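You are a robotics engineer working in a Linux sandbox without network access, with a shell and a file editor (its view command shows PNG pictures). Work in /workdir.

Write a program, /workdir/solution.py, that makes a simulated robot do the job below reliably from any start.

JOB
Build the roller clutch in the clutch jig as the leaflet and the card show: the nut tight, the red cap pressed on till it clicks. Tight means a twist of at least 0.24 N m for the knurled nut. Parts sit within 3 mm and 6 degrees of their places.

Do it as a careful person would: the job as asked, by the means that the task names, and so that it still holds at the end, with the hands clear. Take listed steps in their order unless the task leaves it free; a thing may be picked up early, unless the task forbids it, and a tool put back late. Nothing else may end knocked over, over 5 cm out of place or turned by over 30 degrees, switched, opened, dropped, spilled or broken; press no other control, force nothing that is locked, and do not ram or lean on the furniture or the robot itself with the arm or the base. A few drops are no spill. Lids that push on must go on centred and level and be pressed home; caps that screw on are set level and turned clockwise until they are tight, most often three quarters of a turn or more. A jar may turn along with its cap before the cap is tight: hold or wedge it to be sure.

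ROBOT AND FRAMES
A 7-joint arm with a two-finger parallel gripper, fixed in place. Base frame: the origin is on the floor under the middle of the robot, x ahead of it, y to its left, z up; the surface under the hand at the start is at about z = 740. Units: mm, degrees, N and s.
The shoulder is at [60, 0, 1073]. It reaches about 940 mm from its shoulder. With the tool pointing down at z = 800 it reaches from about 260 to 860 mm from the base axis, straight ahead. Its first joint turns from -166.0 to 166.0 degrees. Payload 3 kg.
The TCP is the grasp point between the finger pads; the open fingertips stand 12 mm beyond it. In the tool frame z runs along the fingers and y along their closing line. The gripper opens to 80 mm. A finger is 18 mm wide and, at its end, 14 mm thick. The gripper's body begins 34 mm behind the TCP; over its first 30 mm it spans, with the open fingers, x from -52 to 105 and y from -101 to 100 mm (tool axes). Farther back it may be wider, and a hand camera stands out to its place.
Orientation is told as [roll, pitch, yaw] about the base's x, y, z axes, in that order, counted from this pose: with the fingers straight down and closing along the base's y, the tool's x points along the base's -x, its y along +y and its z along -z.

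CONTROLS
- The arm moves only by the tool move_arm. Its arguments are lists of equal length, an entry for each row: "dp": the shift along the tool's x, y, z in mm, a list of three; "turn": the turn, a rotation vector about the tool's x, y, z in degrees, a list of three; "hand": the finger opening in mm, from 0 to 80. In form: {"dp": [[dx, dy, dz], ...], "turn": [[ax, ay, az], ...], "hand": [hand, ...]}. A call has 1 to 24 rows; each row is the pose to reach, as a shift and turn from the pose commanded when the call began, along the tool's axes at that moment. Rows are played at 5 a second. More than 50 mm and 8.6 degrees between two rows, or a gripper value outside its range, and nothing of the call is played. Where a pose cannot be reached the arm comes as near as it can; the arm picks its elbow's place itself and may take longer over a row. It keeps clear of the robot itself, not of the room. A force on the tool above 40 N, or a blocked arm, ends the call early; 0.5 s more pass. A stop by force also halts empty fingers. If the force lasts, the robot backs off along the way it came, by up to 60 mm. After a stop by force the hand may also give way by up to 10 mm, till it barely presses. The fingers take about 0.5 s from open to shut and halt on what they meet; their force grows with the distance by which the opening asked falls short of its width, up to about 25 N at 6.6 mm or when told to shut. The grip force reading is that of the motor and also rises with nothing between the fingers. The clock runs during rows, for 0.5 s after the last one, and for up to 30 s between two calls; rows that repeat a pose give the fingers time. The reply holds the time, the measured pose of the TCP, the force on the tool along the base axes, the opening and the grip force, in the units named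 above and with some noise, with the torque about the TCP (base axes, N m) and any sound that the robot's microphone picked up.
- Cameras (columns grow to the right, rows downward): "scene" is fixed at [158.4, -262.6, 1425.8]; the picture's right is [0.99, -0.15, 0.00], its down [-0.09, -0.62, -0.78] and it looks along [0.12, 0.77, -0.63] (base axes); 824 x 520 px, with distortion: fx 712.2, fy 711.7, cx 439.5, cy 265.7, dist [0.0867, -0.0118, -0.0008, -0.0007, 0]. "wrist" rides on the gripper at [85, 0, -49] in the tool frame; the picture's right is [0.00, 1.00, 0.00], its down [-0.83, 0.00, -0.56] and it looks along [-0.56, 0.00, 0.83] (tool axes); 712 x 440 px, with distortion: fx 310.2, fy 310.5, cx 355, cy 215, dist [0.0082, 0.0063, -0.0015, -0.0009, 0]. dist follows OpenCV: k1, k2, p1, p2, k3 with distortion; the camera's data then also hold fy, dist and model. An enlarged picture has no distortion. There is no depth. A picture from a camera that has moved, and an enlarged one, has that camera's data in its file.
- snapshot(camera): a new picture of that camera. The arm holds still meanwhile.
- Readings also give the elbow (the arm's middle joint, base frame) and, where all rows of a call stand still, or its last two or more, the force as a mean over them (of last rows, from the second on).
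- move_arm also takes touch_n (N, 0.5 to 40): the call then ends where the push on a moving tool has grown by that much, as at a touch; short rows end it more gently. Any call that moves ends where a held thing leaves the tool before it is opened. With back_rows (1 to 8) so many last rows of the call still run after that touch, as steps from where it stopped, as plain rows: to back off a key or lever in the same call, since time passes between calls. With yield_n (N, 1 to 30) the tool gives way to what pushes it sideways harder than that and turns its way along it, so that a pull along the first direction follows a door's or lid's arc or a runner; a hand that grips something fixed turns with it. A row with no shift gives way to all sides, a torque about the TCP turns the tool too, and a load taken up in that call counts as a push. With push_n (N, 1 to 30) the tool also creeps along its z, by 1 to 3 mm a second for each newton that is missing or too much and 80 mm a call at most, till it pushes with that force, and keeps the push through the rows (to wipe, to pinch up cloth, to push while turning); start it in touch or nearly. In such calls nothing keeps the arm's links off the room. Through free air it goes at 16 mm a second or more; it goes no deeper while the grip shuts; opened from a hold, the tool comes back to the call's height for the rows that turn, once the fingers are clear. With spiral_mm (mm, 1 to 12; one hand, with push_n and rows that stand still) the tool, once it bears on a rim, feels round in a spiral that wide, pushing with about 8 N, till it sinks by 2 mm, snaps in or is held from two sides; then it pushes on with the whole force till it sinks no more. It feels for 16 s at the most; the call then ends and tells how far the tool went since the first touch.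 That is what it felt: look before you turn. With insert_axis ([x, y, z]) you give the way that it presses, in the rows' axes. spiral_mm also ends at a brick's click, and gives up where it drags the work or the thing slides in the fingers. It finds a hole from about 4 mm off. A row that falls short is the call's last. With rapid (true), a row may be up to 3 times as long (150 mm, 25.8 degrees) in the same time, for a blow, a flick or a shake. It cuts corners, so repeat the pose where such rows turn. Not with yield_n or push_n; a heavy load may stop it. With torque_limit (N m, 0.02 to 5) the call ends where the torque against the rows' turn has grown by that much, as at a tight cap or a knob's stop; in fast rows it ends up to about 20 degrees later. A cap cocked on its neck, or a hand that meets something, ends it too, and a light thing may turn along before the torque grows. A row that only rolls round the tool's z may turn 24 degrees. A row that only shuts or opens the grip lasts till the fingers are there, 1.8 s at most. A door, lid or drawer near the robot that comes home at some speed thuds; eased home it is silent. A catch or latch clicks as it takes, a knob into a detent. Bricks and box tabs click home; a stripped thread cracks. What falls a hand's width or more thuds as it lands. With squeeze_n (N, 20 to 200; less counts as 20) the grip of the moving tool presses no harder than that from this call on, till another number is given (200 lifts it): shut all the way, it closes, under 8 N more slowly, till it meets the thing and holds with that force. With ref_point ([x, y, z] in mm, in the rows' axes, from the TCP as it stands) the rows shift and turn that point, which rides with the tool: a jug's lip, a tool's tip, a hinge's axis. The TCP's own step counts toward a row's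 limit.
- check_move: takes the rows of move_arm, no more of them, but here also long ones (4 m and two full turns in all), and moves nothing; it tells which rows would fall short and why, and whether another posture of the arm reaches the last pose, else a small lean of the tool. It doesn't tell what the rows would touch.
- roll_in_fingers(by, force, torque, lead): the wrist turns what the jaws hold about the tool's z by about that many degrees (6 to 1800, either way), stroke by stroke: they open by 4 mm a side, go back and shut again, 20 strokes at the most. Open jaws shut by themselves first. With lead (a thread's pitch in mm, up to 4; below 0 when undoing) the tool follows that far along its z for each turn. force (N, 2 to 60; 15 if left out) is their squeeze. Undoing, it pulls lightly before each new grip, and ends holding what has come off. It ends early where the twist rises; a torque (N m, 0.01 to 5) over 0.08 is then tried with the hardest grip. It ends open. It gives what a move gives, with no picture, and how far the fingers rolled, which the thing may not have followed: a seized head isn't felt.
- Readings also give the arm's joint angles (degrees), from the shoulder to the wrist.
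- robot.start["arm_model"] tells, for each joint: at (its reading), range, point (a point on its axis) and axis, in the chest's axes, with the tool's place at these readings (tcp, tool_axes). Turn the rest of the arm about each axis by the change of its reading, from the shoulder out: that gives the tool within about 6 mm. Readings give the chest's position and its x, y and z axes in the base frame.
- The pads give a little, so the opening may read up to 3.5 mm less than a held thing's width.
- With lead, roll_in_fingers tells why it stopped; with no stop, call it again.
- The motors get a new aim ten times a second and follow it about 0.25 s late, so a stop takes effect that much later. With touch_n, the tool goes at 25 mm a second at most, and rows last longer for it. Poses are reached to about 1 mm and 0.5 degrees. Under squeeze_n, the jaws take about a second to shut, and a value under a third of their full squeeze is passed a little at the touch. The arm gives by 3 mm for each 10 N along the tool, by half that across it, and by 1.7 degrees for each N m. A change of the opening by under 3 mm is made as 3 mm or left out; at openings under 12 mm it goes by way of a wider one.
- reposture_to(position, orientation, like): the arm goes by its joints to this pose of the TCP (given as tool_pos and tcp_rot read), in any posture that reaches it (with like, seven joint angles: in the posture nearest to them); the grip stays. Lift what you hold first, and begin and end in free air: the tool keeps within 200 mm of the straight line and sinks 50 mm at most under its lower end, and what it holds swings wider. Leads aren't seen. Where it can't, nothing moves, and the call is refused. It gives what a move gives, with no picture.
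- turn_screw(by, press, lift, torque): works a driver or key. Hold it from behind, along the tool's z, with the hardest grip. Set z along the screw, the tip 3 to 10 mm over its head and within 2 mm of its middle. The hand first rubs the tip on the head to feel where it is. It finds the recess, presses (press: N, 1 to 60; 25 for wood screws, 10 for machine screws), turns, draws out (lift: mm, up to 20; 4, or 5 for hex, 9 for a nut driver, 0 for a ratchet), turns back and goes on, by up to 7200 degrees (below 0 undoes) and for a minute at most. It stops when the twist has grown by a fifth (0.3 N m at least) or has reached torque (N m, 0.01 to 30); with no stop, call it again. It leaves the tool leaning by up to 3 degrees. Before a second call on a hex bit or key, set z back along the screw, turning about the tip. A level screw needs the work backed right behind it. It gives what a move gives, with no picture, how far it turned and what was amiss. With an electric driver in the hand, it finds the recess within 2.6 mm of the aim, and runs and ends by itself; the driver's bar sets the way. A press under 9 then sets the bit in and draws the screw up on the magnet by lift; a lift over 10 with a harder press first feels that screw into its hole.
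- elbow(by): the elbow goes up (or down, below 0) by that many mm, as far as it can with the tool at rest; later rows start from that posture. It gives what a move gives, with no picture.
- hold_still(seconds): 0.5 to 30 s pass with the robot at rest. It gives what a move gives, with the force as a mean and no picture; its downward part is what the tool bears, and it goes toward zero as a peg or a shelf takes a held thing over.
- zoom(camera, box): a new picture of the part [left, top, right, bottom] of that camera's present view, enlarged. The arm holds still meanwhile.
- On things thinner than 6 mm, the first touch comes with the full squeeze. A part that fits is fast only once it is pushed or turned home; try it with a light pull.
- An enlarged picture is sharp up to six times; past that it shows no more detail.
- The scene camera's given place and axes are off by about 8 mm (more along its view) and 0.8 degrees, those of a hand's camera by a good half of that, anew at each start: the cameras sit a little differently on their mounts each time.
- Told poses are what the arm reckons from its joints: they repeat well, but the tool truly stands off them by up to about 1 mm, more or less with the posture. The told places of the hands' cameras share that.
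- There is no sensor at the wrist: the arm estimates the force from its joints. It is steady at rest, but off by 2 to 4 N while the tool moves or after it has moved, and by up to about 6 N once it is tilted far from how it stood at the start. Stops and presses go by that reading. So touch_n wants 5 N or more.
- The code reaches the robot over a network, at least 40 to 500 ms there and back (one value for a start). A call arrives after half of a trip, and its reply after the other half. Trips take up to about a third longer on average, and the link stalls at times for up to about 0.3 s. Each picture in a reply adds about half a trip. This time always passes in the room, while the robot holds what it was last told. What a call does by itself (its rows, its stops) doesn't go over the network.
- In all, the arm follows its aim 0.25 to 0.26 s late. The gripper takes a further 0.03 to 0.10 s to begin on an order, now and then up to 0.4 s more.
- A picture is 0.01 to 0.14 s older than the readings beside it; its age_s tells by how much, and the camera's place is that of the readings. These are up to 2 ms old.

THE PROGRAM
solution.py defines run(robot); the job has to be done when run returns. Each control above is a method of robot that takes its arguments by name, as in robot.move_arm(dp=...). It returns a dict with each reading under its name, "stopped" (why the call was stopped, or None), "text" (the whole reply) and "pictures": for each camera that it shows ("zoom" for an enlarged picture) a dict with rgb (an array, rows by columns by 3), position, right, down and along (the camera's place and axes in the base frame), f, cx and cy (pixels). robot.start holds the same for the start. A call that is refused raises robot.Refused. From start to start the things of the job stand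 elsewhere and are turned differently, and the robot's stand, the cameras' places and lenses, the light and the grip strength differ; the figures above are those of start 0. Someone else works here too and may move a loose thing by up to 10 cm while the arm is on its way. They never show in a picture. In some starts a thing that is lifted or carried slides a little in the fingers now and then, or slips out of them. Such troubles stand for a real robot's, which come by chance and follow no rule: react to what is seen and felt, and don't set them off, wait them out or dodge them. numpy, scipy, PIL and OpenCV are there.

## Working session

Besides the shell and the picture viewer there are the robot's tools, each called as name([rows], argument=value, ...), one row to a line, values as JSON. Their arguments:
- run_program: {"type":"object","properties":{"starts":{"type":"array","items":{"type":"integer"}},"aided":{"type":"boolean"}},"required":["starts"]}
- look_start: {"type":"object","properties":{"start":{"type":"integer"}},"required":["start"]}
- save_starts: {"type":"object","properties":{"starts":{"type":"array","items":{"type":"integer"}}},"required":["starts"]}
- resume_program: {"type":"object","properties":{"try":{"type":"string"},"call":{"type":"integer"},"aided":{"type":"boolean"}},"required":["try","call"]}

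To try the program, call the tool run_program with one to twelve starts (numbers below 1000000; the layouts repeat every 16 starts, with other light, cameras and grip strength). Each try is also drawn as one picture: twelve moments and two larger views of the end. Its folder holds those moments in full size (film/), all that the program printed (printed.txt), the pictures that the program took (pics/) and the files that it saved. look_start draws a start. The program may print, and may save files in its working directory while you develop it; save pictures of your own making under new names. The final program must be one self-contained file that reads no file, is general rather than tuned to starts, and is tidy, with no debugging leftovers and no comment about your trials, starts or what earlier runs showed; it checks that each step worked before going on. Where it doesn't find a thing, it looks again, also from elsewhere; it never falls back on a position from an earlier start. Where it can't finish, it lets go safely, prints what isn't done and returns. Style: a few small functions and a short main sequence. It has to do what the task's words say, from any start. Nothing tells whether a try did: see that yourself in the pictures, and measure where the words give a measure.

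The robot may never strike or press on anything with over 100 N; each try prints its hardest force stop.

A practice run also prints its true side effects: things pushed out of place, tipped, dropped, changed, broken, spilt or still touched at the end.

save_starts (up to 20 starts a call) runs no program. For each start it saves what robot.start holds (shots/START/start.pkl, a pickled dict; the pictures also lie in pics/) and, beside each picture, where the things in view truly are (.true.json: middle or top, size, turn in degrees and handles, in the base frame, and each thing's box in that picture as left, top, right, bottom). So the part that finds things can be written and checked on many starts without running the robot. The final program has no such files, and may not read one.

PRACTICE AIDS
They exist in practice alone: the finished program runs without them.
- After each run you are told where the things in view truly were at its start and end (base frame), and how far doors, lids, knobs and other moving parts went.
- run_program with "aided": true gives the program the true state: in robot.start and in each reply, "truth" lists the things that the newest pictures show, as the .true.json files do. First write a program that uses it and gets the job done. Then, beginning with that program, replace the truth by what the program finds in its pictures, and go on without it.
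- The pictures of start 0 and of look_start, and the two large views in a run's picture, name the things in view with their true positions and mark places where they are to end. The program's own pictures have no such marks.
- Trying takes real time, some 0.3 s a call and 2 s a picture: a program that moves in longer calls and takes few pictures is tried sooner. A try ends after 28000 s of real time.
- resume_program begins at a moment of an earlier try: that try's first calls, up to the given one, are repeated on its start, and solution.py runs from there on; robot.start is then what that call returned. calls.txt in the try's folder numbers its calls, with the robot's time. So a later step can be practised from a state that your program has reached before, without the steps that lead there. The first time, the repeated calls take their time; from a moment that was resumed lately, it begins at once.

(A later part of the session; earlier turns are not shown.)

```bash
cd /workdir; ls; ls dev; ls runs | tail -15; wc -l dev/p*.py
```

```text
dev
dev_bak1
dev_bak2
pics
runs
shots
solution.py
start0
__pycache__
base.py
build.sh
cal7.npy
clutch.py
drops.py
ed.py
fit.py
g.py
harness.py
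lg.py
log.txt
lowers.py
mech.py
p1_shapes.py
p2_vision.py
p3_arm.py
p4_bench.py
p5_find_calib.py
p6_bench.py
p7_job.py
t1.py
t10.py
t11.py
t12.py
t13.py
t2.py
t3.py
t4.py
t5.py
t6.py
t7.py
t8.py
t9.py
watch.py
028_start32
029_start10
030_start10
031_start48
031_start49
031_start50
031_start51
031_start52
031_start53
031_start54
031_start55
031_start56
031_start57
031_start58
031_start59
  248 dev/p1_shapes.py
  279 dev/p2_vision.py
  156 dev/p3_arm.py
   74 dev/p4_bench.py
   67 dev/p5_find_calib.py
  197 dev/p6_bench.py
  337 dev/p7_job.py
 1358 total
```

```bash
cd /workdir/dev; cat p1_shapes.py p2_vision.py
```

```text
"""Builds the roller clutch in its jig.

The hand camera is calibrated on the jig. Each part is then found from above, measured by fitting
its edges, gripped, measured again in the fingers, set in by touch and inspected in its place.
Lengths are in mm and angles in degrees; a pose is a 4 x 4 matrix in the base frame.
"""
import contextlib
import copy
import itertools
from dataclasses import dataclass, replace
from functools import cached_property

import cv2
import numpy as np
from scipy import ndimage
from scipy.spatial.transform import Rotation

TABLE = 740.0                                   # nominal height of the bench
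STAND = 275.0                                   # nothing on the bench is taller than this
CEILING = 1110.0                                # at this height the hand passes over everything
SHOULDER = np.array([60.0, 0.0, 1073.0])
FINGERTIP = 12.0                                # how far the fingertips stand beyond the TCP
LEANS = (0, 8, -8, 16, -16, 24, 32)             # pitches at which the hand still clears the bench
UP = np.array([0.0, 0.0, 1.0])


class Unfinished(Exception):
    """The job cannot go on; the text says why."""


class OutOfReach(Unfinished):
    """The hand cannot get to a place."""


class Dropped(Unfinished):
    """The held part has slipped out of the fingers."""


# ---------------------------------------------------------------- poses

def pose(position=(0, 0, 0), yaw=0.0, pitch=0.0, roll=0.0):
    result = np.eye(4)
    result[:3, :3] = Rotation.from_euler("xyz", [roll, pitch, yaw], degrees=True).as_matrix()
    result[:3, 3] = position
    return result


def tool_pose(position, yaw, pitch=0.0, roll=0.0):
    """The tool's pose for angles as the robot tells them: all zero is fingers down."""
    return pose(position, yaw, pitch, roll) @ np.diag([-1.0, 1.0, -1.0, 1.0])


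def carried(frame, points):
    return np.asarray(points, float) @ frame[:3, :3].T + frame[:3, 3]


def shifted(frame, by):
    return pose(by) @ frame


def raised(frame, height):
    return shifted(frame, UP * max(0, height - frame[2, 3]))


def nudged(frame, change):
    """The frame moved by (shift, rotation vector) along its own axes."""
    step = pose(change[:3])
    step[:3, :3] = Rotation.from_rotvec(change[3:6], degrees=True).as_matrix()
    return frame @ step


def yaw_of(frame):
    """The heading that the frame's y axis gives; a lean about that axis leaves it alone."""
    return np.degrees(np.arctan2(-frame[0, 1], frame[1, 1]))


def bearing(point):
    return np.degrees(np.arctan2(point[1] - SHOULDER[1], point[0] - SHOULDER[0]))


def wrapped(angle, period=360.0):
    return (angle + period / 2) % period - period / 2


def apart(a, b):
    """The level distance between two points."""
    return np.linalg.norm((a - b)[..., :2], axis=-1)


# ---------------------------------------------------------------- shapes
# An edge is an array of samples (x, y, z, tangent). A solid is a round or square tube
# (norm, inner half width, outer half width, bottom, top) that may hide edges from a camera.

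ROUND, SQUARE = 2, np.inf


def rings(*circles, centre=(0, 0)):
    samples = []
    for radius, z in circles:
        a = np.linspace(0, 2 * np.pi, int(24 + 2.5 * radius), endpoint=False)
        samples.append(np.c_[centre[0] + radius * np.cos(a), centre[1] + radius * np.sin(a),
                             np.full_like(a, z), -np.sin(a), np.cos(a), 0 * a])
    return np.vstack(samples)


def fourfold(*corners):
    """The path through these corners and its three copies at quarter turns."""
    samples = []
    for a, b in zip(np.array(corners, float), np.array(corners[1:], float)):
        length = np.linalg.norm(b - a)
        along = np.linspace(0.1, 0.9, int(3 + min(length, 50) / 2))[:, None]
        samples.append(np.c_[a + along * (b - a), np.tile((b - a) / length, (len(along), 1))])
    path = np.vstack(samples)
    turns = [pose(yaw=90 * k) for k in range(4)]
    return np.vstack([np.c_[carried(t, path[:, :3]), carried(t, path[:, 3:])] for t in turns])


def squares(*outlines):
    return np.vstack([fourfold((half, -half, z), (half, half, z)) for half, z in outlines])


def star_edges(hand):
    """The cam star; hand (1 or -1) tells at which end of each face the tooth stands."""
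    outline = [(20.5, -28.3), (20.5, 15.8), (31.4, 15.8), (28.3, 20.5)]
    return np.vstack([fourfold(*[(x, hand * y, z) for x, y in outline]) for z in (0.2, 19.1)]
                     + [squares((9.4, 19.1))])


@dataclass(frozen=True, eq=False)
class Kind:
    name: str
    radius: float
    height: float
    edges: np.ndarray
    solids: list
    width: float = 0.0          # across the place where it is gripped
    tips: float = 0.0           # height of the fingertips over its foot in that grip
    seat: float = 0.0           # height of its foot over the bench once it is built in
    square: bool = False        # whether its turn matters
    reversible: bool = False    # whether it may stand on either end
    hand: int = 1
    aside: float = 0.0          # how far from its axis it is gripped
    squeeze: float = 200.0      # the most force that it is gripped with
    lead: tuple = (0, 0)        # how far beside its place it finds the widest way in
    neck: tuple = ()            # height and width of the place where it is gripped if it has toppled
    warmth: tuple = (-1, 1)     # bounds on how much redder than blue its middle looks

    @property
    def extent(self):
        return np.hypot(self.radius, self.height / 2)


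JIG = Kind("clutch jig", 77, 24,
           np.vstack([squares((54.65, 9.55), (29.85, 9.55), (29.85, 23.55), (15.45, 23.55))]
                     + [rings((3.95, 10.65), centre=c) for c in itertools.product((-45.85, 45.85), repeat=2)]),
           [(SQUARE, 0, 54.65, 0, 9.6), (SQUARE, 15.45, 29.85, 9.2, 23.6)], square=True)
SHAFT = Kind("clutch shaft", 23, 81,
             np.vstack([rings((22.7, 18.9), (12.8, 19.7), (12.9, 28.3), (11.9, 29.3), (5.95, 79.1), (5, 80.8)),
                        squares((14.9, 0.5), (8.95, 29.2), (8.75, 47.8)),
                        fourfold((8.75, 8.75, 30), (8.75, 8.75, 47))]),
             [(SQUARE, 0, 15, 0, 14), (ROUND, 0, 22.4, 14, 19), (ROUND, 0, 12.6, 19, 28.5),
              (SQUARE, 0, 8.7, 28.5, 48), (ROUND, 0, 5.8, 48, 80.5)],
             width=18, tips=38, seat=10, square=True, neck=(60, 12))
BUSH = Kind("bronze bush", 22, 9,
            rings((21.85, 2.3), (21.15, 3.15), (16.15, 3.1), (16.4, 8), (15.7, 8.7), (14, 8.7), (13.35, 7.8)),
            [(ROUND, 13.5, 21.7, 0, 2.8), (ROUND, 13.8, 16.1, 2.8, 8.6)], width=33, tips=4, seat=30)
DRUM = Kind("clutch drum", 43, 30, rings((42.8, 0.8), (42.75, 28.9), (41.75, 29.9), (36.95, 29.9), (35.75, 28.6)),
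            [(ROUND, 17, 42.6, 0, 5), (ROUND, 36.2, 42.6, 5, 29.7)], width=7, tips=13.5, seat=33, aside=39.3)
STARS = [Kind("cam star", 35.4, 19, star_edges(hand), [(SQUARE, 9.4, 20.5, 0, 19), (ROUND, 35, 35, 0, 19)],
              width=41, tips=12, seat=39, square=True, hand=hand) for hand in (1, -1)]
SPRING = Kind("rubber spring", 6, 20, rings((5, 0), (6, 1.1), (5.4, 6.7), (5.4, 13.6), (6, 19.1), (5, 20.1)),
              [(ROUND, 0, 5.75, 0, 19.6)], width=12, tips=13, seat=38, reversible=True, neck=(16, 12), warmth=(0.3, 1),
              squeeze=25, lead=(0.8, -2.0))
ROLLER = Kind("steel roller", 7, 20, rings((6, 0), (7, 1.1), (7, 19.1), (6, 20.1)),
              [(ROUND, 0, 6.8, 0, 19.6)], width=14, tips=13, seat=38, reversible=True, neck=(16, 14), warmth=(-1, 0.3),
              lead=(0.6, -0.7))
COVER = Kind("clutch cover", 35.5, 13,
             rings((35.3, 0.7), (35.25, 2.85), (17.7, 3), (17.9, 12.2), (17.2, 13), (7.1, 13.1), (6.45, 12.2)),
             [(ROUND, 6.5, 35.3, 0, 2.9), (ROUND, 6.8, 17.7, 2.5, 12.8)], width=36, tips=5, seat=59)
NUT = Kind("knurled nut", 16, 11, rings((15.5, 0), (15.4, 10.8), (6.45, 10.8), (6.45, 0)),
           [(ROUND, 6.4, 15.3, 0, 10.8)], width=31, tips=3, seat=82.5, reversible=True)
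CAP = Kind("thread cap", 9.5, 13.5, rings((9.5, 0), (9.5, 11), (7, 13.5)),
           [(ROUND, 0, 9.4, 0, 11), (ROUND, 0, 7.5, 11, 13.2)], width=19, tips=4, seat=85,
           neck=(10, 19), warmth=(0.3, 1))
SEQUENCE = [SHAFT, BUSH, DRUM, STARS[0], *[SPRING] * 4, *[ROLLER] * 4, COVER, NUT, CAP]
KINDS = [SHAFT, BUSH, DRUM, *STARS, SPRING, ROLLER, COVER, NUT, CAP]
PITCH, NUT_HOME = 1.75, 72.0                            # the thread, and the nut's seat once it is tight
BAYS = {SPRING: (27.2, 9.3), ROLLER: (28.05, -4.6)}     # beside a face of the star whose tooth is at +y


@dataclass(eq=False)
class Part:
    kind: Kind
    frame: np.ndarray           # the origin is the middle of its foot
    score: float = 0.0          # the share of its edges that the picture showed

    def point(self, share=0.5):
        return carried(self.frame, UP * self.kind.height * share)

    @property
    def tilt(self):
        tilt = np.degrees(np.arccos(np.clip(self.frame[2, 2], -1, 1)))
        return min(tilt, 180 - tilt) if self.kind.reversible else tilt

    @property
    def standing(self):
        return self.tilt < 1

    def outline(self):
        return carried(self.frame, self.kind.edges[:, :3])

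    def turned(self, turn):
        """The part turned about its middle by a rotation vector along its own axes."""
        middle = pose(UP * self.kind.height / 2)
        return Part(self.kind, nudged(self.frame @ middle, np.r_[0, 0, 0, turn]) @ np.linalg.inv(middle))

    def covers(self, points):
        local = carried(np.linalg.inv(self.frame), points)
        inside = np.zeros(local.shape[:-1], bool)
        for norm, inner, outer, bottom, top in self.kind.solids:
            r = np.linalg.norm(local[..., :2], norm, axis=-1)
            inside |= ((r > inner + 0.2 if inner else True) & (r < outer - 0.2)
                       & (local[..., 2] > bottom + 0.2) & (local[..., 2] < top - 0.2))
        return inside

    def distance(self, points):
        """How far the points are from the part (below 0 inside it)."""
        local = carried(np.linalg.inv(self.frame), points)
        gaps = []
        for norm, inner, outer, bottom, top in self.kind.solids:
            r = np.linalg.norm(local[..., :2], norm, axis=-1)
            aside = np.maximum(r - outer, inner - r) if inner else r - outer
            above = np.maximum(local[..., 2] - top, bottom - local[..., 2])
            gaps.append(np.where((aside > 0) & (above > 0), np.hypot(aside, above), np.maximum(aside, above)))
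        return np.min(gaps, 0)


@dataclass
class Fingers:
    """The two fingers, as something that hides edges."""
    frame: np.ndarray
    opening: float

    def covers(self, points):
        x, y, z = np.moveaxis(carried(np.linalg.inv(self.frame), points), -1, 0)
        out = np.abs(y) - self.opening / 2
        return (np.abs(x) < 11) & (out > -0.6) & (out < 17 + np.maximum(-z, 0)) & (z < FINGERTIP + 1.5)


# ---------------------------------------------------------------- pictures and edge fitting

class Picture:
    """A picture with its camera; mount is the correction to the camera's told pose."""

    def __init__(self, shot, mount, fingers):
        self.shot, self.rgb, self.fingers = shot, np.ascontiguousarray(shot["rgb"]), fingers
        self.told = pose(shot["position"])
        axes = np.array([shot["right"], shot["down"], shot["along"]]).T
        self.told[:3, :3] = Rotation.from_matrix(axes).as_matrix()
        self.size, self.spread = np.array(self.rgb.shape[1::-1]), {}
        self.remount(mount)

    def remount(self, mount):
        self.frame = nudged(self.told, mount)
        self.eye = self.frame[:3, 3]

    def project(self, points):
        seen = (points - self.eye) @ self.frame[:3, :3]
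        depth = np.maximum(seen[..., 2], 1.0)
        x, y = np.clip(seen[..., 0] / depth, -2, 2), np.clip(seen[..., 1] / depth, -2, 2)
        if self.shot.get("dist") is not None:
            k1, k2, p1, p2, k3 = self.shot["dist"]
            r = np.minimum(x * x + y * y, 2.5)
            gain = 1 + r * (k1 + r * (k2 + r * k3))
            x, y = (x * gain + 2 * p1 * x * y + p2 * (r + 2 * x * x),
                    y * gain + p1 * (r + 2 * y * y) + 2 * p2 * x * y)
        f = self.shot["f"]
        return np.stack([f * x + self.shot["cx"], self.shot.get("fy", f) * y + self.shot["cy"]], -1)

    def scale(self, point):
        """Pixels for each mm at that point."""
        return self.shot["f"] / max((point - self.eye) @ self.frame[:3, 2], 1.0)

    def shows(self, points, margin=3):
        uv = self.project(points)
        return ((uv > margin) & (uv < self.size - 1 - margin)).all(-1)

    def sees(self, points, bodies=()):
        """Which points are in the picture with neither a finger nor one of the bodies before them."""
        rays = self.eye - points
        lengths = np.linalg.norm(rays, axis=1, keepdims=True)
        steps = np.r_[np.arange(0.4, 6, 0.4), np.arange(6, 110, 1.5)][:, None, None]
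        near = points + np.minimum(steps / lengths, 1) * rays
        far = self.eye - np.minimum(np.arange(50, 130, 2.5)[:, None, None] / lengths, 1) * rays
        hidden = self.fingers.covers(far).any(0)
        for body in bodies:
            hidden |= body.covers(near).any(0)
        return ~hidden & self.shows(points)

    @cached_property
    def smooth(self):
        return cv2.GaussianBlur(self.rgb.astype(np.float32), (0, 0), 1.0)

    @cached_property
    def edge_field(self):
        """Thin colour edges as (cos, sin) of twice their direction, weaker for faint ones."""
        gx, gy = (cv2.Sobel(self.smooth, cv2.CV_32F, *d) / 8 for d in ((1, 0), (0, 1)))
        best = (gx * gx + gy * gy).argmax(2)[..., None]
        gx, gy = (np.take_along_axis(g, best, 2)[..., 0] for g in (gx, gy))
        size = np.hypot(gx, gy) + 1e-6
        floor = max(1.0, 3 * np.median(size))
        thin = cv2.Canny((64 * gx).astype(np.int16), (64 * gy).astype(np.int16),
                         48 * floor, 72 * floor, L2gradient=True) > 0
        weight = thin / ((size + floor) * size)
        return np.dstack([(gx * gx - gy * gy) * weight, 2 * gx * gy * weight]).astype(np.float32)

    def without(self, parts):
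        """The picture with those edges wiped out that these parts account for."""
        wiped = copy.copy(self)
        wiped.edge_field, wiped.spread = self.edge_field.copy(), {}
        for part in parts:
            edges, width = visible_edges(self, part, parts), int(1 + 1.2 * self.scale(part.point()))
            ends = [self.project(carried(part.frame, edges[:, :3] + k * edges[:, 3:])) for k in (-1.5, 1.5)]
            cv2.polylines(wiped.edge_field, list(np.stack(ends, 1).round().astype(np.int32)), False, (0, 0), width)
        return wiped

    def agreement(self, uv, normals, blur):
        """For each sample, how well an edge of its direction runs within blur pixels of it."""
        blur = 1.1 ** round(np.log(blur) / np.log(1.1))
        if blur not in self.spread:
            self.spread[blur] = cv2.GaussianBlur(self.edge_field, (0, 0), blur) * np.float32(2.6 * blur)
        found = sample(self.spread[blur], uv)
        nx, ny = normals[..., 0], normals[..., 1]
        return np.clip(found[..., 0] * (nx * nx - ny * ny) + found[..., 1] * 2 * nx * ny, -0.3, 1)

    def edge_offsets(self, uv, normals, reach):
        """For each sample, the way along its normal to the nearest clear edge, and if there is one."""
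        steps = np.arange(-reach - 1.25, reach + 1.3, 0.5)
        colours = sample(self.smooth, uv[:, None] + normals[:, None] * steps[:, None], cv2.INTER_CUBIC)
        slope = 2 * np.linalg.norm(np.diff(colours, axis=1), axis=2)
        before, here, after, way = slope[:, :-2], slope[:, 1:-1], slope[:, 2:], steps[1:-2] + 0.25
        merit = (here >= before) * (here > after) * (here > 2) * np.sqrt(here) * np.exp(-1.4 * (way / reach) ** 2)
        best = np.arange(len(uv)), merit.argmax(1)
        bend = np.minimum(before[best] - 2 * here[best] + after[best], -1e-6)
        return way[best[1]] + np.clip(0.25 * (before[best] - after[best]) / bend, -0.5, 0.5), merit[best] > 0


def sample(image, uv, interpolation=cv2.INTER_LINEAR):
    blocks = np.array_split(uv.astype(np.float32), 1 + len(uv) // 30000)
    return np.concatenate([cv2.remap(image, block, None, interpolation) for block in blocks])


def drawn(picture, frame, edges):
    """Where the edge samples of a thing in this pose fall in the picture, and their normals."""
    uv = picture.project(carried(frame, edges[:, :3]))
    along = picture.project(carried(frame, edges[:, :3] + 0.1 * edges[:, 3:])) - uv
    along /= np.linalg.norm(along, axis=1, keepdims=True) + 1e-9
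    return uv, np.c_[along[:, 1], -along[:, 0]]


def flanks(picture, part):
    """The lines along which the camera's rays graze the part's round sides."""
    x, y, _ = carried(np.linalg.inv(part.frame), picture.eye)
    samples = [np.zeros((0, 6))]
    for (norm, inner, outer, bottom, top), side in itertools.product(part.kind.solids, (1, -1)):
        if norm == ROUND and inner < outer < np.hypot(x, y):
            a, r = np.arctan2(y, x) + side * np.arccos(outer / np.hypot(x, y)), outer + 0.2
            samples += [[(r * np.cos(a), r * np.sin(a), z, 0, 0, 1)] for z in np.arange(bottom + 1.5, top - 1, 0.7)]
    return np.vstack(samples)


def visible_edges(picture, part, others=(), most=10000):
    edges = part.kind.edges
    if part.tilt > 30:
        edges = np.vstack([edges, flanks(picture, part)])
    edges = edges[::1 + len(edges) // most]
    return edges[picture.sees(carried(part.frame, edges[:, :3]), [part, *others])]


def match(picture, part, others=(), blur=0.2):
    """The share of the part's visible edges that the picture bears out, to within blur mm."""
    edges = visible_edges(picture, part, others)
    if len(edges) < 12:
        return 0.0
    uv, normals = drawn(picture, part.frame, edges)
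    return float(picture.agreement(uv[None], normals, max(1.2, blur * picture.scale(part.point()))).mean())


def search(pictures, part, spans, others=()):
    """Tries poses on ever finer grids; spans bound the shifts and turns along the part's axes."""
    scale, spans = pictures[0].scale(part.point()), np.array(spans, float)
    lever = np.radians(max(part.kind.radius, part.kind.height / 2))
    per_unit = np.array([1, 1, 1, lever, lever, lever])
    step = max(0.5, 1.2 / scale)
    while np.prod(2 * np.ceil(spans * per_unit / step) + 1) > 6000 / len(pictures):
        step *= 1.2
    while True:
        counts = np.ceil(spans * per_unit / step).astype(int)
        shifts, turns = (np.array(list(itertools.product(*[np.linspace(-spans[k], spans[k], 2 * counts[k] + 1)
                                                           for k in axes]))) for axes in ((0, 1, 2), (3, 4, 5)))
        frames, moves = [part.turned(turn).frame for turn in turns], shifts @ part.frame[:3, :3].T
        merit = np.zeros(len(frames) * len(moves))
        for picture in pictures:
            edges = visible_edges(picture, part, others, 400 // len(pictures))
            if len(edges) >= 12:
                uv = np.vstack([picture.project(carried(frame, edges[:, :3]) + moves[:, None]) for frame in frames])
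                normals = np.repeat([drawn(picture, frame, edges)[1] for frame in frames], len(moves), 0)
                merit += picture.agreement(uv, normals, max(1.0, 0.6 * step * scale)).mean(1)
        if not merit.any():
            return part
        turn, move = divmod(merit.argmax(), len(moves))
        part = Part(part.kind, shifted(frames[turn], moves[move]))
        if step * scale <= 1.5:
            return part
        spans, step = np.minimum(spans, 1.2 * step / per_unit), (0.4 if spans.astype(bool).sum() < 5 else 0.6) * step


def refine(scene, slack, reaches):
    """Robust least squares that draws edges onto pictures.

    scene(x) gives (picture, frame, edges) for each view; x starts at zero, and slack tells how far
    each of its entries may be expected to move.
    """
    x, stiffness = np.zeros(len(slack)), np.diag(8 / np.maximum(slack, 1e-4) ** 2)
    for reach in reaches:
        views = scene(x)
        marks = [drawn(*view) for view in views]
        offsets, found = (np.concatenate(a) for a in zip(*[
            view[0].edge_offsets(*mark, reach) for view, mark in zip(views, marks)]))
        uv, normals = (np.vstack(a) for a in zip(*marks))
        slopes = np.array([
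            ((np.vstack([p.project(carried(f, e[:, :3])) for p, f, e in scene(x + h)]) - uv) * normals).sum(1)
            for h in 0.01 * np.eye(len(x))]) / 0.01
        weights = found * 1.0
        for _ in range(8):
            step = np.linalg.solve((slopes * weights) @ slopes.T + stiffness,
                                   (slopes * weights) @ offsets - stiffness @ x)
            weights = found / (1 + ((offsets - step @ slopes) / max(0.7, reach / 3)) ** 2) ** 2
        x += step
    return x


def fitted(pictures, parts, slack, others=()):
    """The parts, moved as one so that their edges fit the pictures best."""
    anchor, views = parts[0].frame, []
    for picture, part in itertools.product(pictures, parts):
        edges = visible_edges(picture, part, [other for other in (*parts, *others) if other is not part])
        views += [(picture, part, edges)] * (len(edges) >= 12)

    def moved(frame, x):
        return nudged(anchor, x) @ np.linalg.inv(anchor) @ frame

    change = np.zeros(6)
    if views:
        change = refine(lambda x: [(picture, moved(part.frame, x), edges) for picture, part, edges in views],
                        np.array(slack, float), (np.clip(0.5 * pictures[0].scale(parts[0].point()), 3, 6), 3, 2, 2))
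    return [replace(part, frame=moved(part.frame, change)) for part in parts]


def measure(picture, guess, spans, others=(), slack=None):
    """The part's pose from one picture: a search within spans, then a fine fit within slack."""
    part, = fitted([picture], [search([picture], guess, spans, others)], slack or spans, others)
    return replace(part, score=match(picture, part, others))


def clearest(parts):
    return max(parts, key=lambda part: part.score, default=None)


def clearest_first(parts):
    return sorted(parts, key=lambda part: -part.score)


def attitudes(kind):
    """Rotations, some 15 degrees apart, in which a fallen part may come to lie."""
    for tilt in range(0, 61 if kind in STARS else 91 if kind.reversible else 181, 15):
        for heading in np.linspace(0, 360, max(1, round(24 * np.sin(np.radians(tilt)))), endpoint=False):
            for spin in range(0, 90, 18 if kind in STARS else 45 if kind.square else 90):
                yield pose(yaw=heading, pitch=tilt) @ pose((0, 0, -kind.height / 2), spin)


def merits(picture, part, moves, blur):
    """How well the picture bears the part out, to within blur mm, after each of these moves."""
    edges = visible_edges(picture, part, most=150)
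    if len(edges) < 12:
        return np.zeros(len(moves))
    uv = picture.project(carried(part.frame, edges[:, :3]) + moves[:, None])
    return picture.agreement(uv, drawn(picture, part.frame, edges)[1], blur * picture.scale(part.point())).mean(1)


def likely_poses(picture, kind, point, span, heights, blur):
    """For each attitude and height, the place within span of the point where the part matches best."""
    steps = np.arange(-span, span + 0.1, 1.3 * blur)
    moves = np.array(list(itertools.product(steps, steps))) @ picture.frame[:3, :2].T
    for attitude, height in itertools.product(attitudes(kind), heights):
        ray = (point - picture.eye) * (1 + height / (point - picture.eye)[2])
        part = Part(kind, shifted(attitude, picture.eye + ray))
        merit = merits(picture, part, moves, blur)
        yield Part(kind, shifted(part.frame, moves[merit.argmax()]), merit.max())


def triangulated(pictures, part, blur):
    """The part, so far placed by the first picture alone, slid along its ray to where the others show it."""
    ray = (part.point() - pictures[0].eye) / np.linalg.norm(part.point() - pictures[0].eye)
    moves = np.arange(-30, 30, blur)[:, None] * ray
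    merit = np.mean([merits(picture, part, moves, blur) for picture in pictures], 0)
    return Part(part.kind, shifted(part.frame, moves[merit.argmax()]), merit.max())


def colour_fits(pictures, part):
    middle = part.point()[None, None]
    colours = np.array([sample(picture.smooth, picture.project(middle))[0, 0] for picture in pictures])
    warmth = np.median((colours[:, 0] - colours[:, 2]) / (colours[:, 0] + colours[:, 2] + 1))
    return part.kind.warmth[0] <= warmth <= part.kind.warmth[1]


def fallen(pictures, kinds, point, span, heights, known, possible):
    """The best fit for a part that lies anyhow near the point, among the known parts."""
    pictures, blur = [picture.without(known) for picture in pictures], 0.6 + 0.06 * kinds[0].extent
    guesses = [guess for kind in kinds for guess in likely_poses(pictures[0], kind, point, span, heights, blur)]
    guesses = [triangulated(pictures, guess, blur) for guess in clearest_first(guesses)[:250]]
    guesses = [guess for guess in guesses if possible(guess, 3 * blur) and colour_fits(pictures, guess)]
    spans, fits = (*[1.5 * blur] * 3, 12, 12, 15 * kinds[0].square), []
    for guess in clearest_first(guesses)[:6]:
        part, = fitted(pictures, [search(pictures, guess, spans, known)], spans, known)
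        fits.append(replace(part, score=np.mean([match(picture, part, known, 0.35) for picture in pictures])))
    return clearest(part for part in fits if possible(part, 2.5))
```

```bash
cd /workdir/dev; cat p3_arm.py p4_bench.py
```

```text
# ---------------------------------------------------------------- the arm

def way(start, target):
    """The shift and the rotation vector that lead from one pose to another, along the first's axes."""
    step = np.linalg.inv(start) @ target
    return np.r_[step[:3, 3], Rotation.from_matrix(step[:3, :3]).as_rotvec(degrees=True)]


def twist_of(frame):
    """The tool's heading from the arm's plane, counted within the range of the last joint."""
    return wrapped(yaw_of(frame) - bearing(frame[:3, 3]) - 45) + 45


def overreach(frame):
    """How far the wrist lies outside the distances from the shoulder at which the arm is at ease."""
    wrist = carried(frame, (0, 0, -210)) - SHOULDER
    out = np.hypot(*wrist[:2])
    return max(0, np.hypot(out - 88, wrist[2]) - 675) + 0.2 * max(0, 320 - out)


def strain(frame):
    """A cost for a pose near the ends of the arm's reach or of its last joint."""
    twist = twist_of(frame)
    return overreach(frame) + 3 * max(0, abs(twist - 45) - 140) + 0.02 * abs(twist)


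def swing(start, end, count=8):
    """Poses on the straight line between two, turning the way that the last joint allows."""
    turn = twist_of(end) - twist_of(start) + wrapped(bearing(end[:3, 3]) - bearing(start[:3, 3]))
    lean = way(start, pose(yaw=-turn) @ end)[3:]
    path = [pose(yaw=turn * k) @ nudged(start, np.r_[0, 0, 0, lean * k]) for k in np.linspace(0, 1, count + 1)]
    for frame, position in zip(path, np.linspace(start[:3, 3], end[:3, 3], count + 1)):
        frame[:3, 3] = position
    return path[1:]


class Arm:
    """The robot, moved by absolute poses, with the latest readings and its hand camera.

    frame is the measured pose of the tool. aim is the commanded one, from which rows count; the
    tool lands within a millimetre of it, so each landing in free air refines what is known of it.
    held is the part in the fingers, with its pose in the tool's frame and its width between them.
    """

    def __init__(self, robot):
        self.robot, self.mount, self.heard = robot, np.zeros(6), []
        self.held, self.width = None, 0.0
        self.take(robot.start)
        self.aim, self.landings, self.hand = self.frame, 1, min(80.0, self.opening)
        self.lens = robot.start["pictures"]["wrist"]
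        self.camera = np.linalg.inv(self.frame) @ self.picture(self.lens).told

    def take(self, reply):
        self.reply = reply
        self.frame = tool_pose(reply["tool_pos"], *reply["tcp_rot"][::-1])
        self.opening = reply["opening"]
        if reply.get("heard"):
            self.heard.append(str(reply["heard"]))
        return reply["stopped"] or ("out of reach" if "out of reach" in reply["text"] else None)

    def call(self, control, **arguments):
        """A control that picks its own way."""
        stopped = self.take(getattr(self.robot, control)(**arguments))
        self.aim, self.landings = self.frame, 0
        return stopped

    def move(self, *targets, hand=None, step=45.0, rest=0, **options):
        """Goes through the poses in rows of at most step mm. Returns why it stopped, or None."""
        self.hand = self.hand if hand is None else float(np.clip(hand, 0, 80))
        path = [self.aim]
        for target in targets:
            start, change = path[-1], way(path[-1], target)
            count = int(max(np.linalg.norm(change[:3]) / step, np.linalg.norm(change[3:]) / 8)) + 1
            path += [nudged(start, change * (k + 1) / count) for k in range(count)]
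        path += [path[-1]] * rest
        for first in range(0, len(path) - 1, 20):
            stopped = self.play(path[first:first + 21], options)
            if stopped:
                return stopped
        return None

    def play(self, path, options):
        rows = np.array([way(path[0], frame) for frame in path[1:]])
        stopped = self.take(self.robot.move_arm(dp=rows[:, :3].tolist(), turn=rows[:, 3:].tolist(),
                                                hand=[self.hand] * len(rows), **options))
        self.aim = path[-1]
        if stopped:
            line = [nudged(a, way(a, b) * k) for a, b in zip(path, path[1:]) for k in np.linspace(0, 1, 12)]
            self.aim = min(line, key=lambda frame: np.linalg.norm(way(frame, self.frame)))
        error = way(self.aim, self.frame)
        if np.linalg.norm(error[:3]) > 1.5 or np.linalg.norm(error[3:]) > 1:
            self.aim, self.landings = self.frame, 1
        elif not options and np.linalg.norm(rows[-1]) > 3:
            self.landings = min(self.landings + 1, 12)
            self.aim = nudged(self.aim, error / self.landings)
        if self.held and (self.opening < 0.4 * self.width or "left the tool" in (stopped or "")):
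            name, self.held = self.held.kind.name, None
            raise Dropped(f"the {name} slipped out of the fingers")
        return stopped

    def rise(self, height, **options):
        """Goes straight up to this height; where the arm cannot, it draws in and rises over everything."""
        if height > self.aim[2, 3] + 1 and self.move(raised(self.aim, height), **options):
            place = self.aim[:3, 3]
            self.move(tool_pose(overhead(bearing(place), apart(place, SHOULDER))[:3, 3], yaw_of(self.aim)))

    def hop(self, goal, **options):
        """Goes up, across and down to the goal."""
        self.rise(goal[2, 3], **options)
        return self.move(*swing(self.aim, raised(goal, self.aim[2, 3])), goal, rest=1, **options)

    def reaches(self, goal):
        path = swing(raised(self.aim, goal[2, 3]), raised(goal, self.aim[2, 3])) + [goal]
        rows = np.array([way(self.aim, frame) for frame in path])
        return "would fall short" not in self.robot.check_move(
            dp=rows[:, :3].tolist(), turn=rows[:, 3:].tolist(), hand=[self.hand] * len(rows))

    def retreat(self):
        """Draws in, high over the bench, with the elbow over the shoulder."""
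        heading = bearing(self.aim[:3, 3])
        self.hop(shifted(overhead(heading, 0), UP * 40))
        with contextlib.suppress(self.robot.Refused):
            self.call("reposture_to", position=self.reply["tool_pos"], orientation=self.reply["tcp_rot"],
                      like=[float(heading), 0, 0, 150, 0, 30, 0])

    def unwind(self):
        """Retreats if the elbow has wandered aside or the arm is at the end of its reach."""
        if abs(self.reply["joint angles"][2]) > 45 or overreach(self.aim) > 20:
            self.retreat()

    def grip(self, opening, **options):
        return self.move(hand=opening, rest=2, **options)

    def release(self, gap):
        """Opens the fingers by this much and forgets the held part."""
        self.held = None
        self.grip(self.width + gap)

    def picture(self, shot):
        return Picture(shot, self.mount, Fingers(self.frame, self.opening))

    def snapshot(self):
        return self.picture(self.robot.snapshot(camera="wrist")["pictures"]["wrist"])

    def enlarged(self, box):
        return self.picture(self.robot.zoom(camera="wrist", box=[int(v) for v in box])["pictures"]["zoom"])

    def close_up(self, point, radius):
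        """An enlarged picture of what lies within radius of the point."""
        view = self.picture(self.lens)
        view.told = self.frame @ self.camera
        view.remount(self.mount)
        half = view.size / 2 * np.clip(2 * radius * view.scale(point) / view.size[1], 1 / 6, 0.95)
        middle = np.clip(view.project(point), half, view.size - half)
        return self.enlarged([*(middle - half), *(middle + half)])

# ---------------------------------------------------------------- the bench seen from above

class Plan:
    """A square grid laid on the bench around a point."""
    CELL, COUNT = 2.0, 700

    def __init__(self, middle):
        self.corner = middle - np.array([1, 1, 0]) * self.CELL * self.COUNT / 2
        self.points = self.point(np.moveaxis(np.mgrid[:self.COUNT, :self.COUNT], 0, -1))
        self.tint = self.light = None

    def point(self, cell):
        return self.corner + self.CELL * np.concatenate([cell, 0 * cell[..., :1]], -1)

    def cell(self, points):
        return (points[..., :2] - self.corner[:2]) / self.CELL

    def read(self, grid, points):
        i, j = np.moveaxis(np.clip(self.cell(points).round().astype(int), 0, self.COUNT - 1), -1, 0)
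        return grid[i, j]

    def hull(self, points):
        mask = np.zeros((self.COUNT, self.COUNT), np.uint8)
        corners = cv2.convexHull(self.cell(points)[:, ::-1].round().astype(np.int32))
        return cv2.fillConvexPoly(mask, corners, 1) > 0

    def depth(self, mask):
        """For each cell of the mask, its distance from the mask's border."""
        return ndimage.distance_transform_edt(mask) * self.CELL

    def bare(self, picture):
        """Where the picture shows the bench, in light or in shade. Its colour is taken from the first picture."""
        logs = np.log(sample(picture.smooth, picture.project(self.points)) + 3)
        tint, shown = logs[..., [0, 2]] - logs[..., [1]], picture.shows(self.points)
        if self.tint is None:
            green = shown & (tint[..., 0] < np.percentile(tint[shown][:, 0], 30)) & (logs[..., 1] > 3.5)
            self.tint, self.light = np.median(tint[green], 0), np.median(logs[green][:, 1])
        alike = np.linalg.norm((tint - self.tint) * (1, 0.8), axis=-1) < 0.115
        return shown & alike & (logs[..., 1] > self.light - 1.1)

    def hidden(self, picture, parts, margin=4.0):
        """The cells that these parts hide from the camera."""
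        mask = np.zeros((self.COUNT, self.COUNT), bool)
        for part in parts:
            rays = part.outline() - picture.eye
            ground = picture.eye + rays * (self.corner[2] - picture.eye[2]) / rays[:, 2:]
            mask |= self.hull(np.vstack([ground, part.outline()]))
        return self.depth(~mask) <= margin if parts else mask

    def clearance(self, free):
        """For each cell, its distance from the ground that taller things may stand on (below 0 on it).

        That is all ground not seen to be free, but for thin strips and what lies toward the robot.
        """
        seen = self.points[self.depth(free) > 20]
        free = free | (self.hull(np.vstack([seen, SHOULDER + rings((250, 0))[:, :3]])) & ~self.hull(seen))
        blocked = self.depth(self.depth(~free) <= 22) <= 22
        return self.depth(~blocked) - self.depth(blocked)

    def spots(self, picture, bare, known):
        """Middle and inner radius of each patch on the bench that no known part accounts for."""
        bare = bare | self.hidden(picture, known)
        labels, _ = ndimage.label(bare)
        bare &= np.bincount(labels.ravel())[labels] * self.CELL ** 2 > 80 ** 2
        depth = ndimage.gaussian_filter(self.depth(~bare), 0.7)
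        peaks = np.argwhere((depth == ndimage.maximum_filter(depth, 7)) & (depth > 3.3) & (depth < 75))
        found = []
        for cell in sorted(peaks, key=lambda cell: -depth[tuple(cell)]):
            point, radius = self.point(cell), depth[tuple(cell)]
            around = point + rings((1.45 * radius + 8, 0))[:, :3]
            if self.read(bare, around).mean() > 0.5 and all(np.linalg.norm(point - p) > r + 2 for p, r in found):
                found.append((point, radius))
        return found
```

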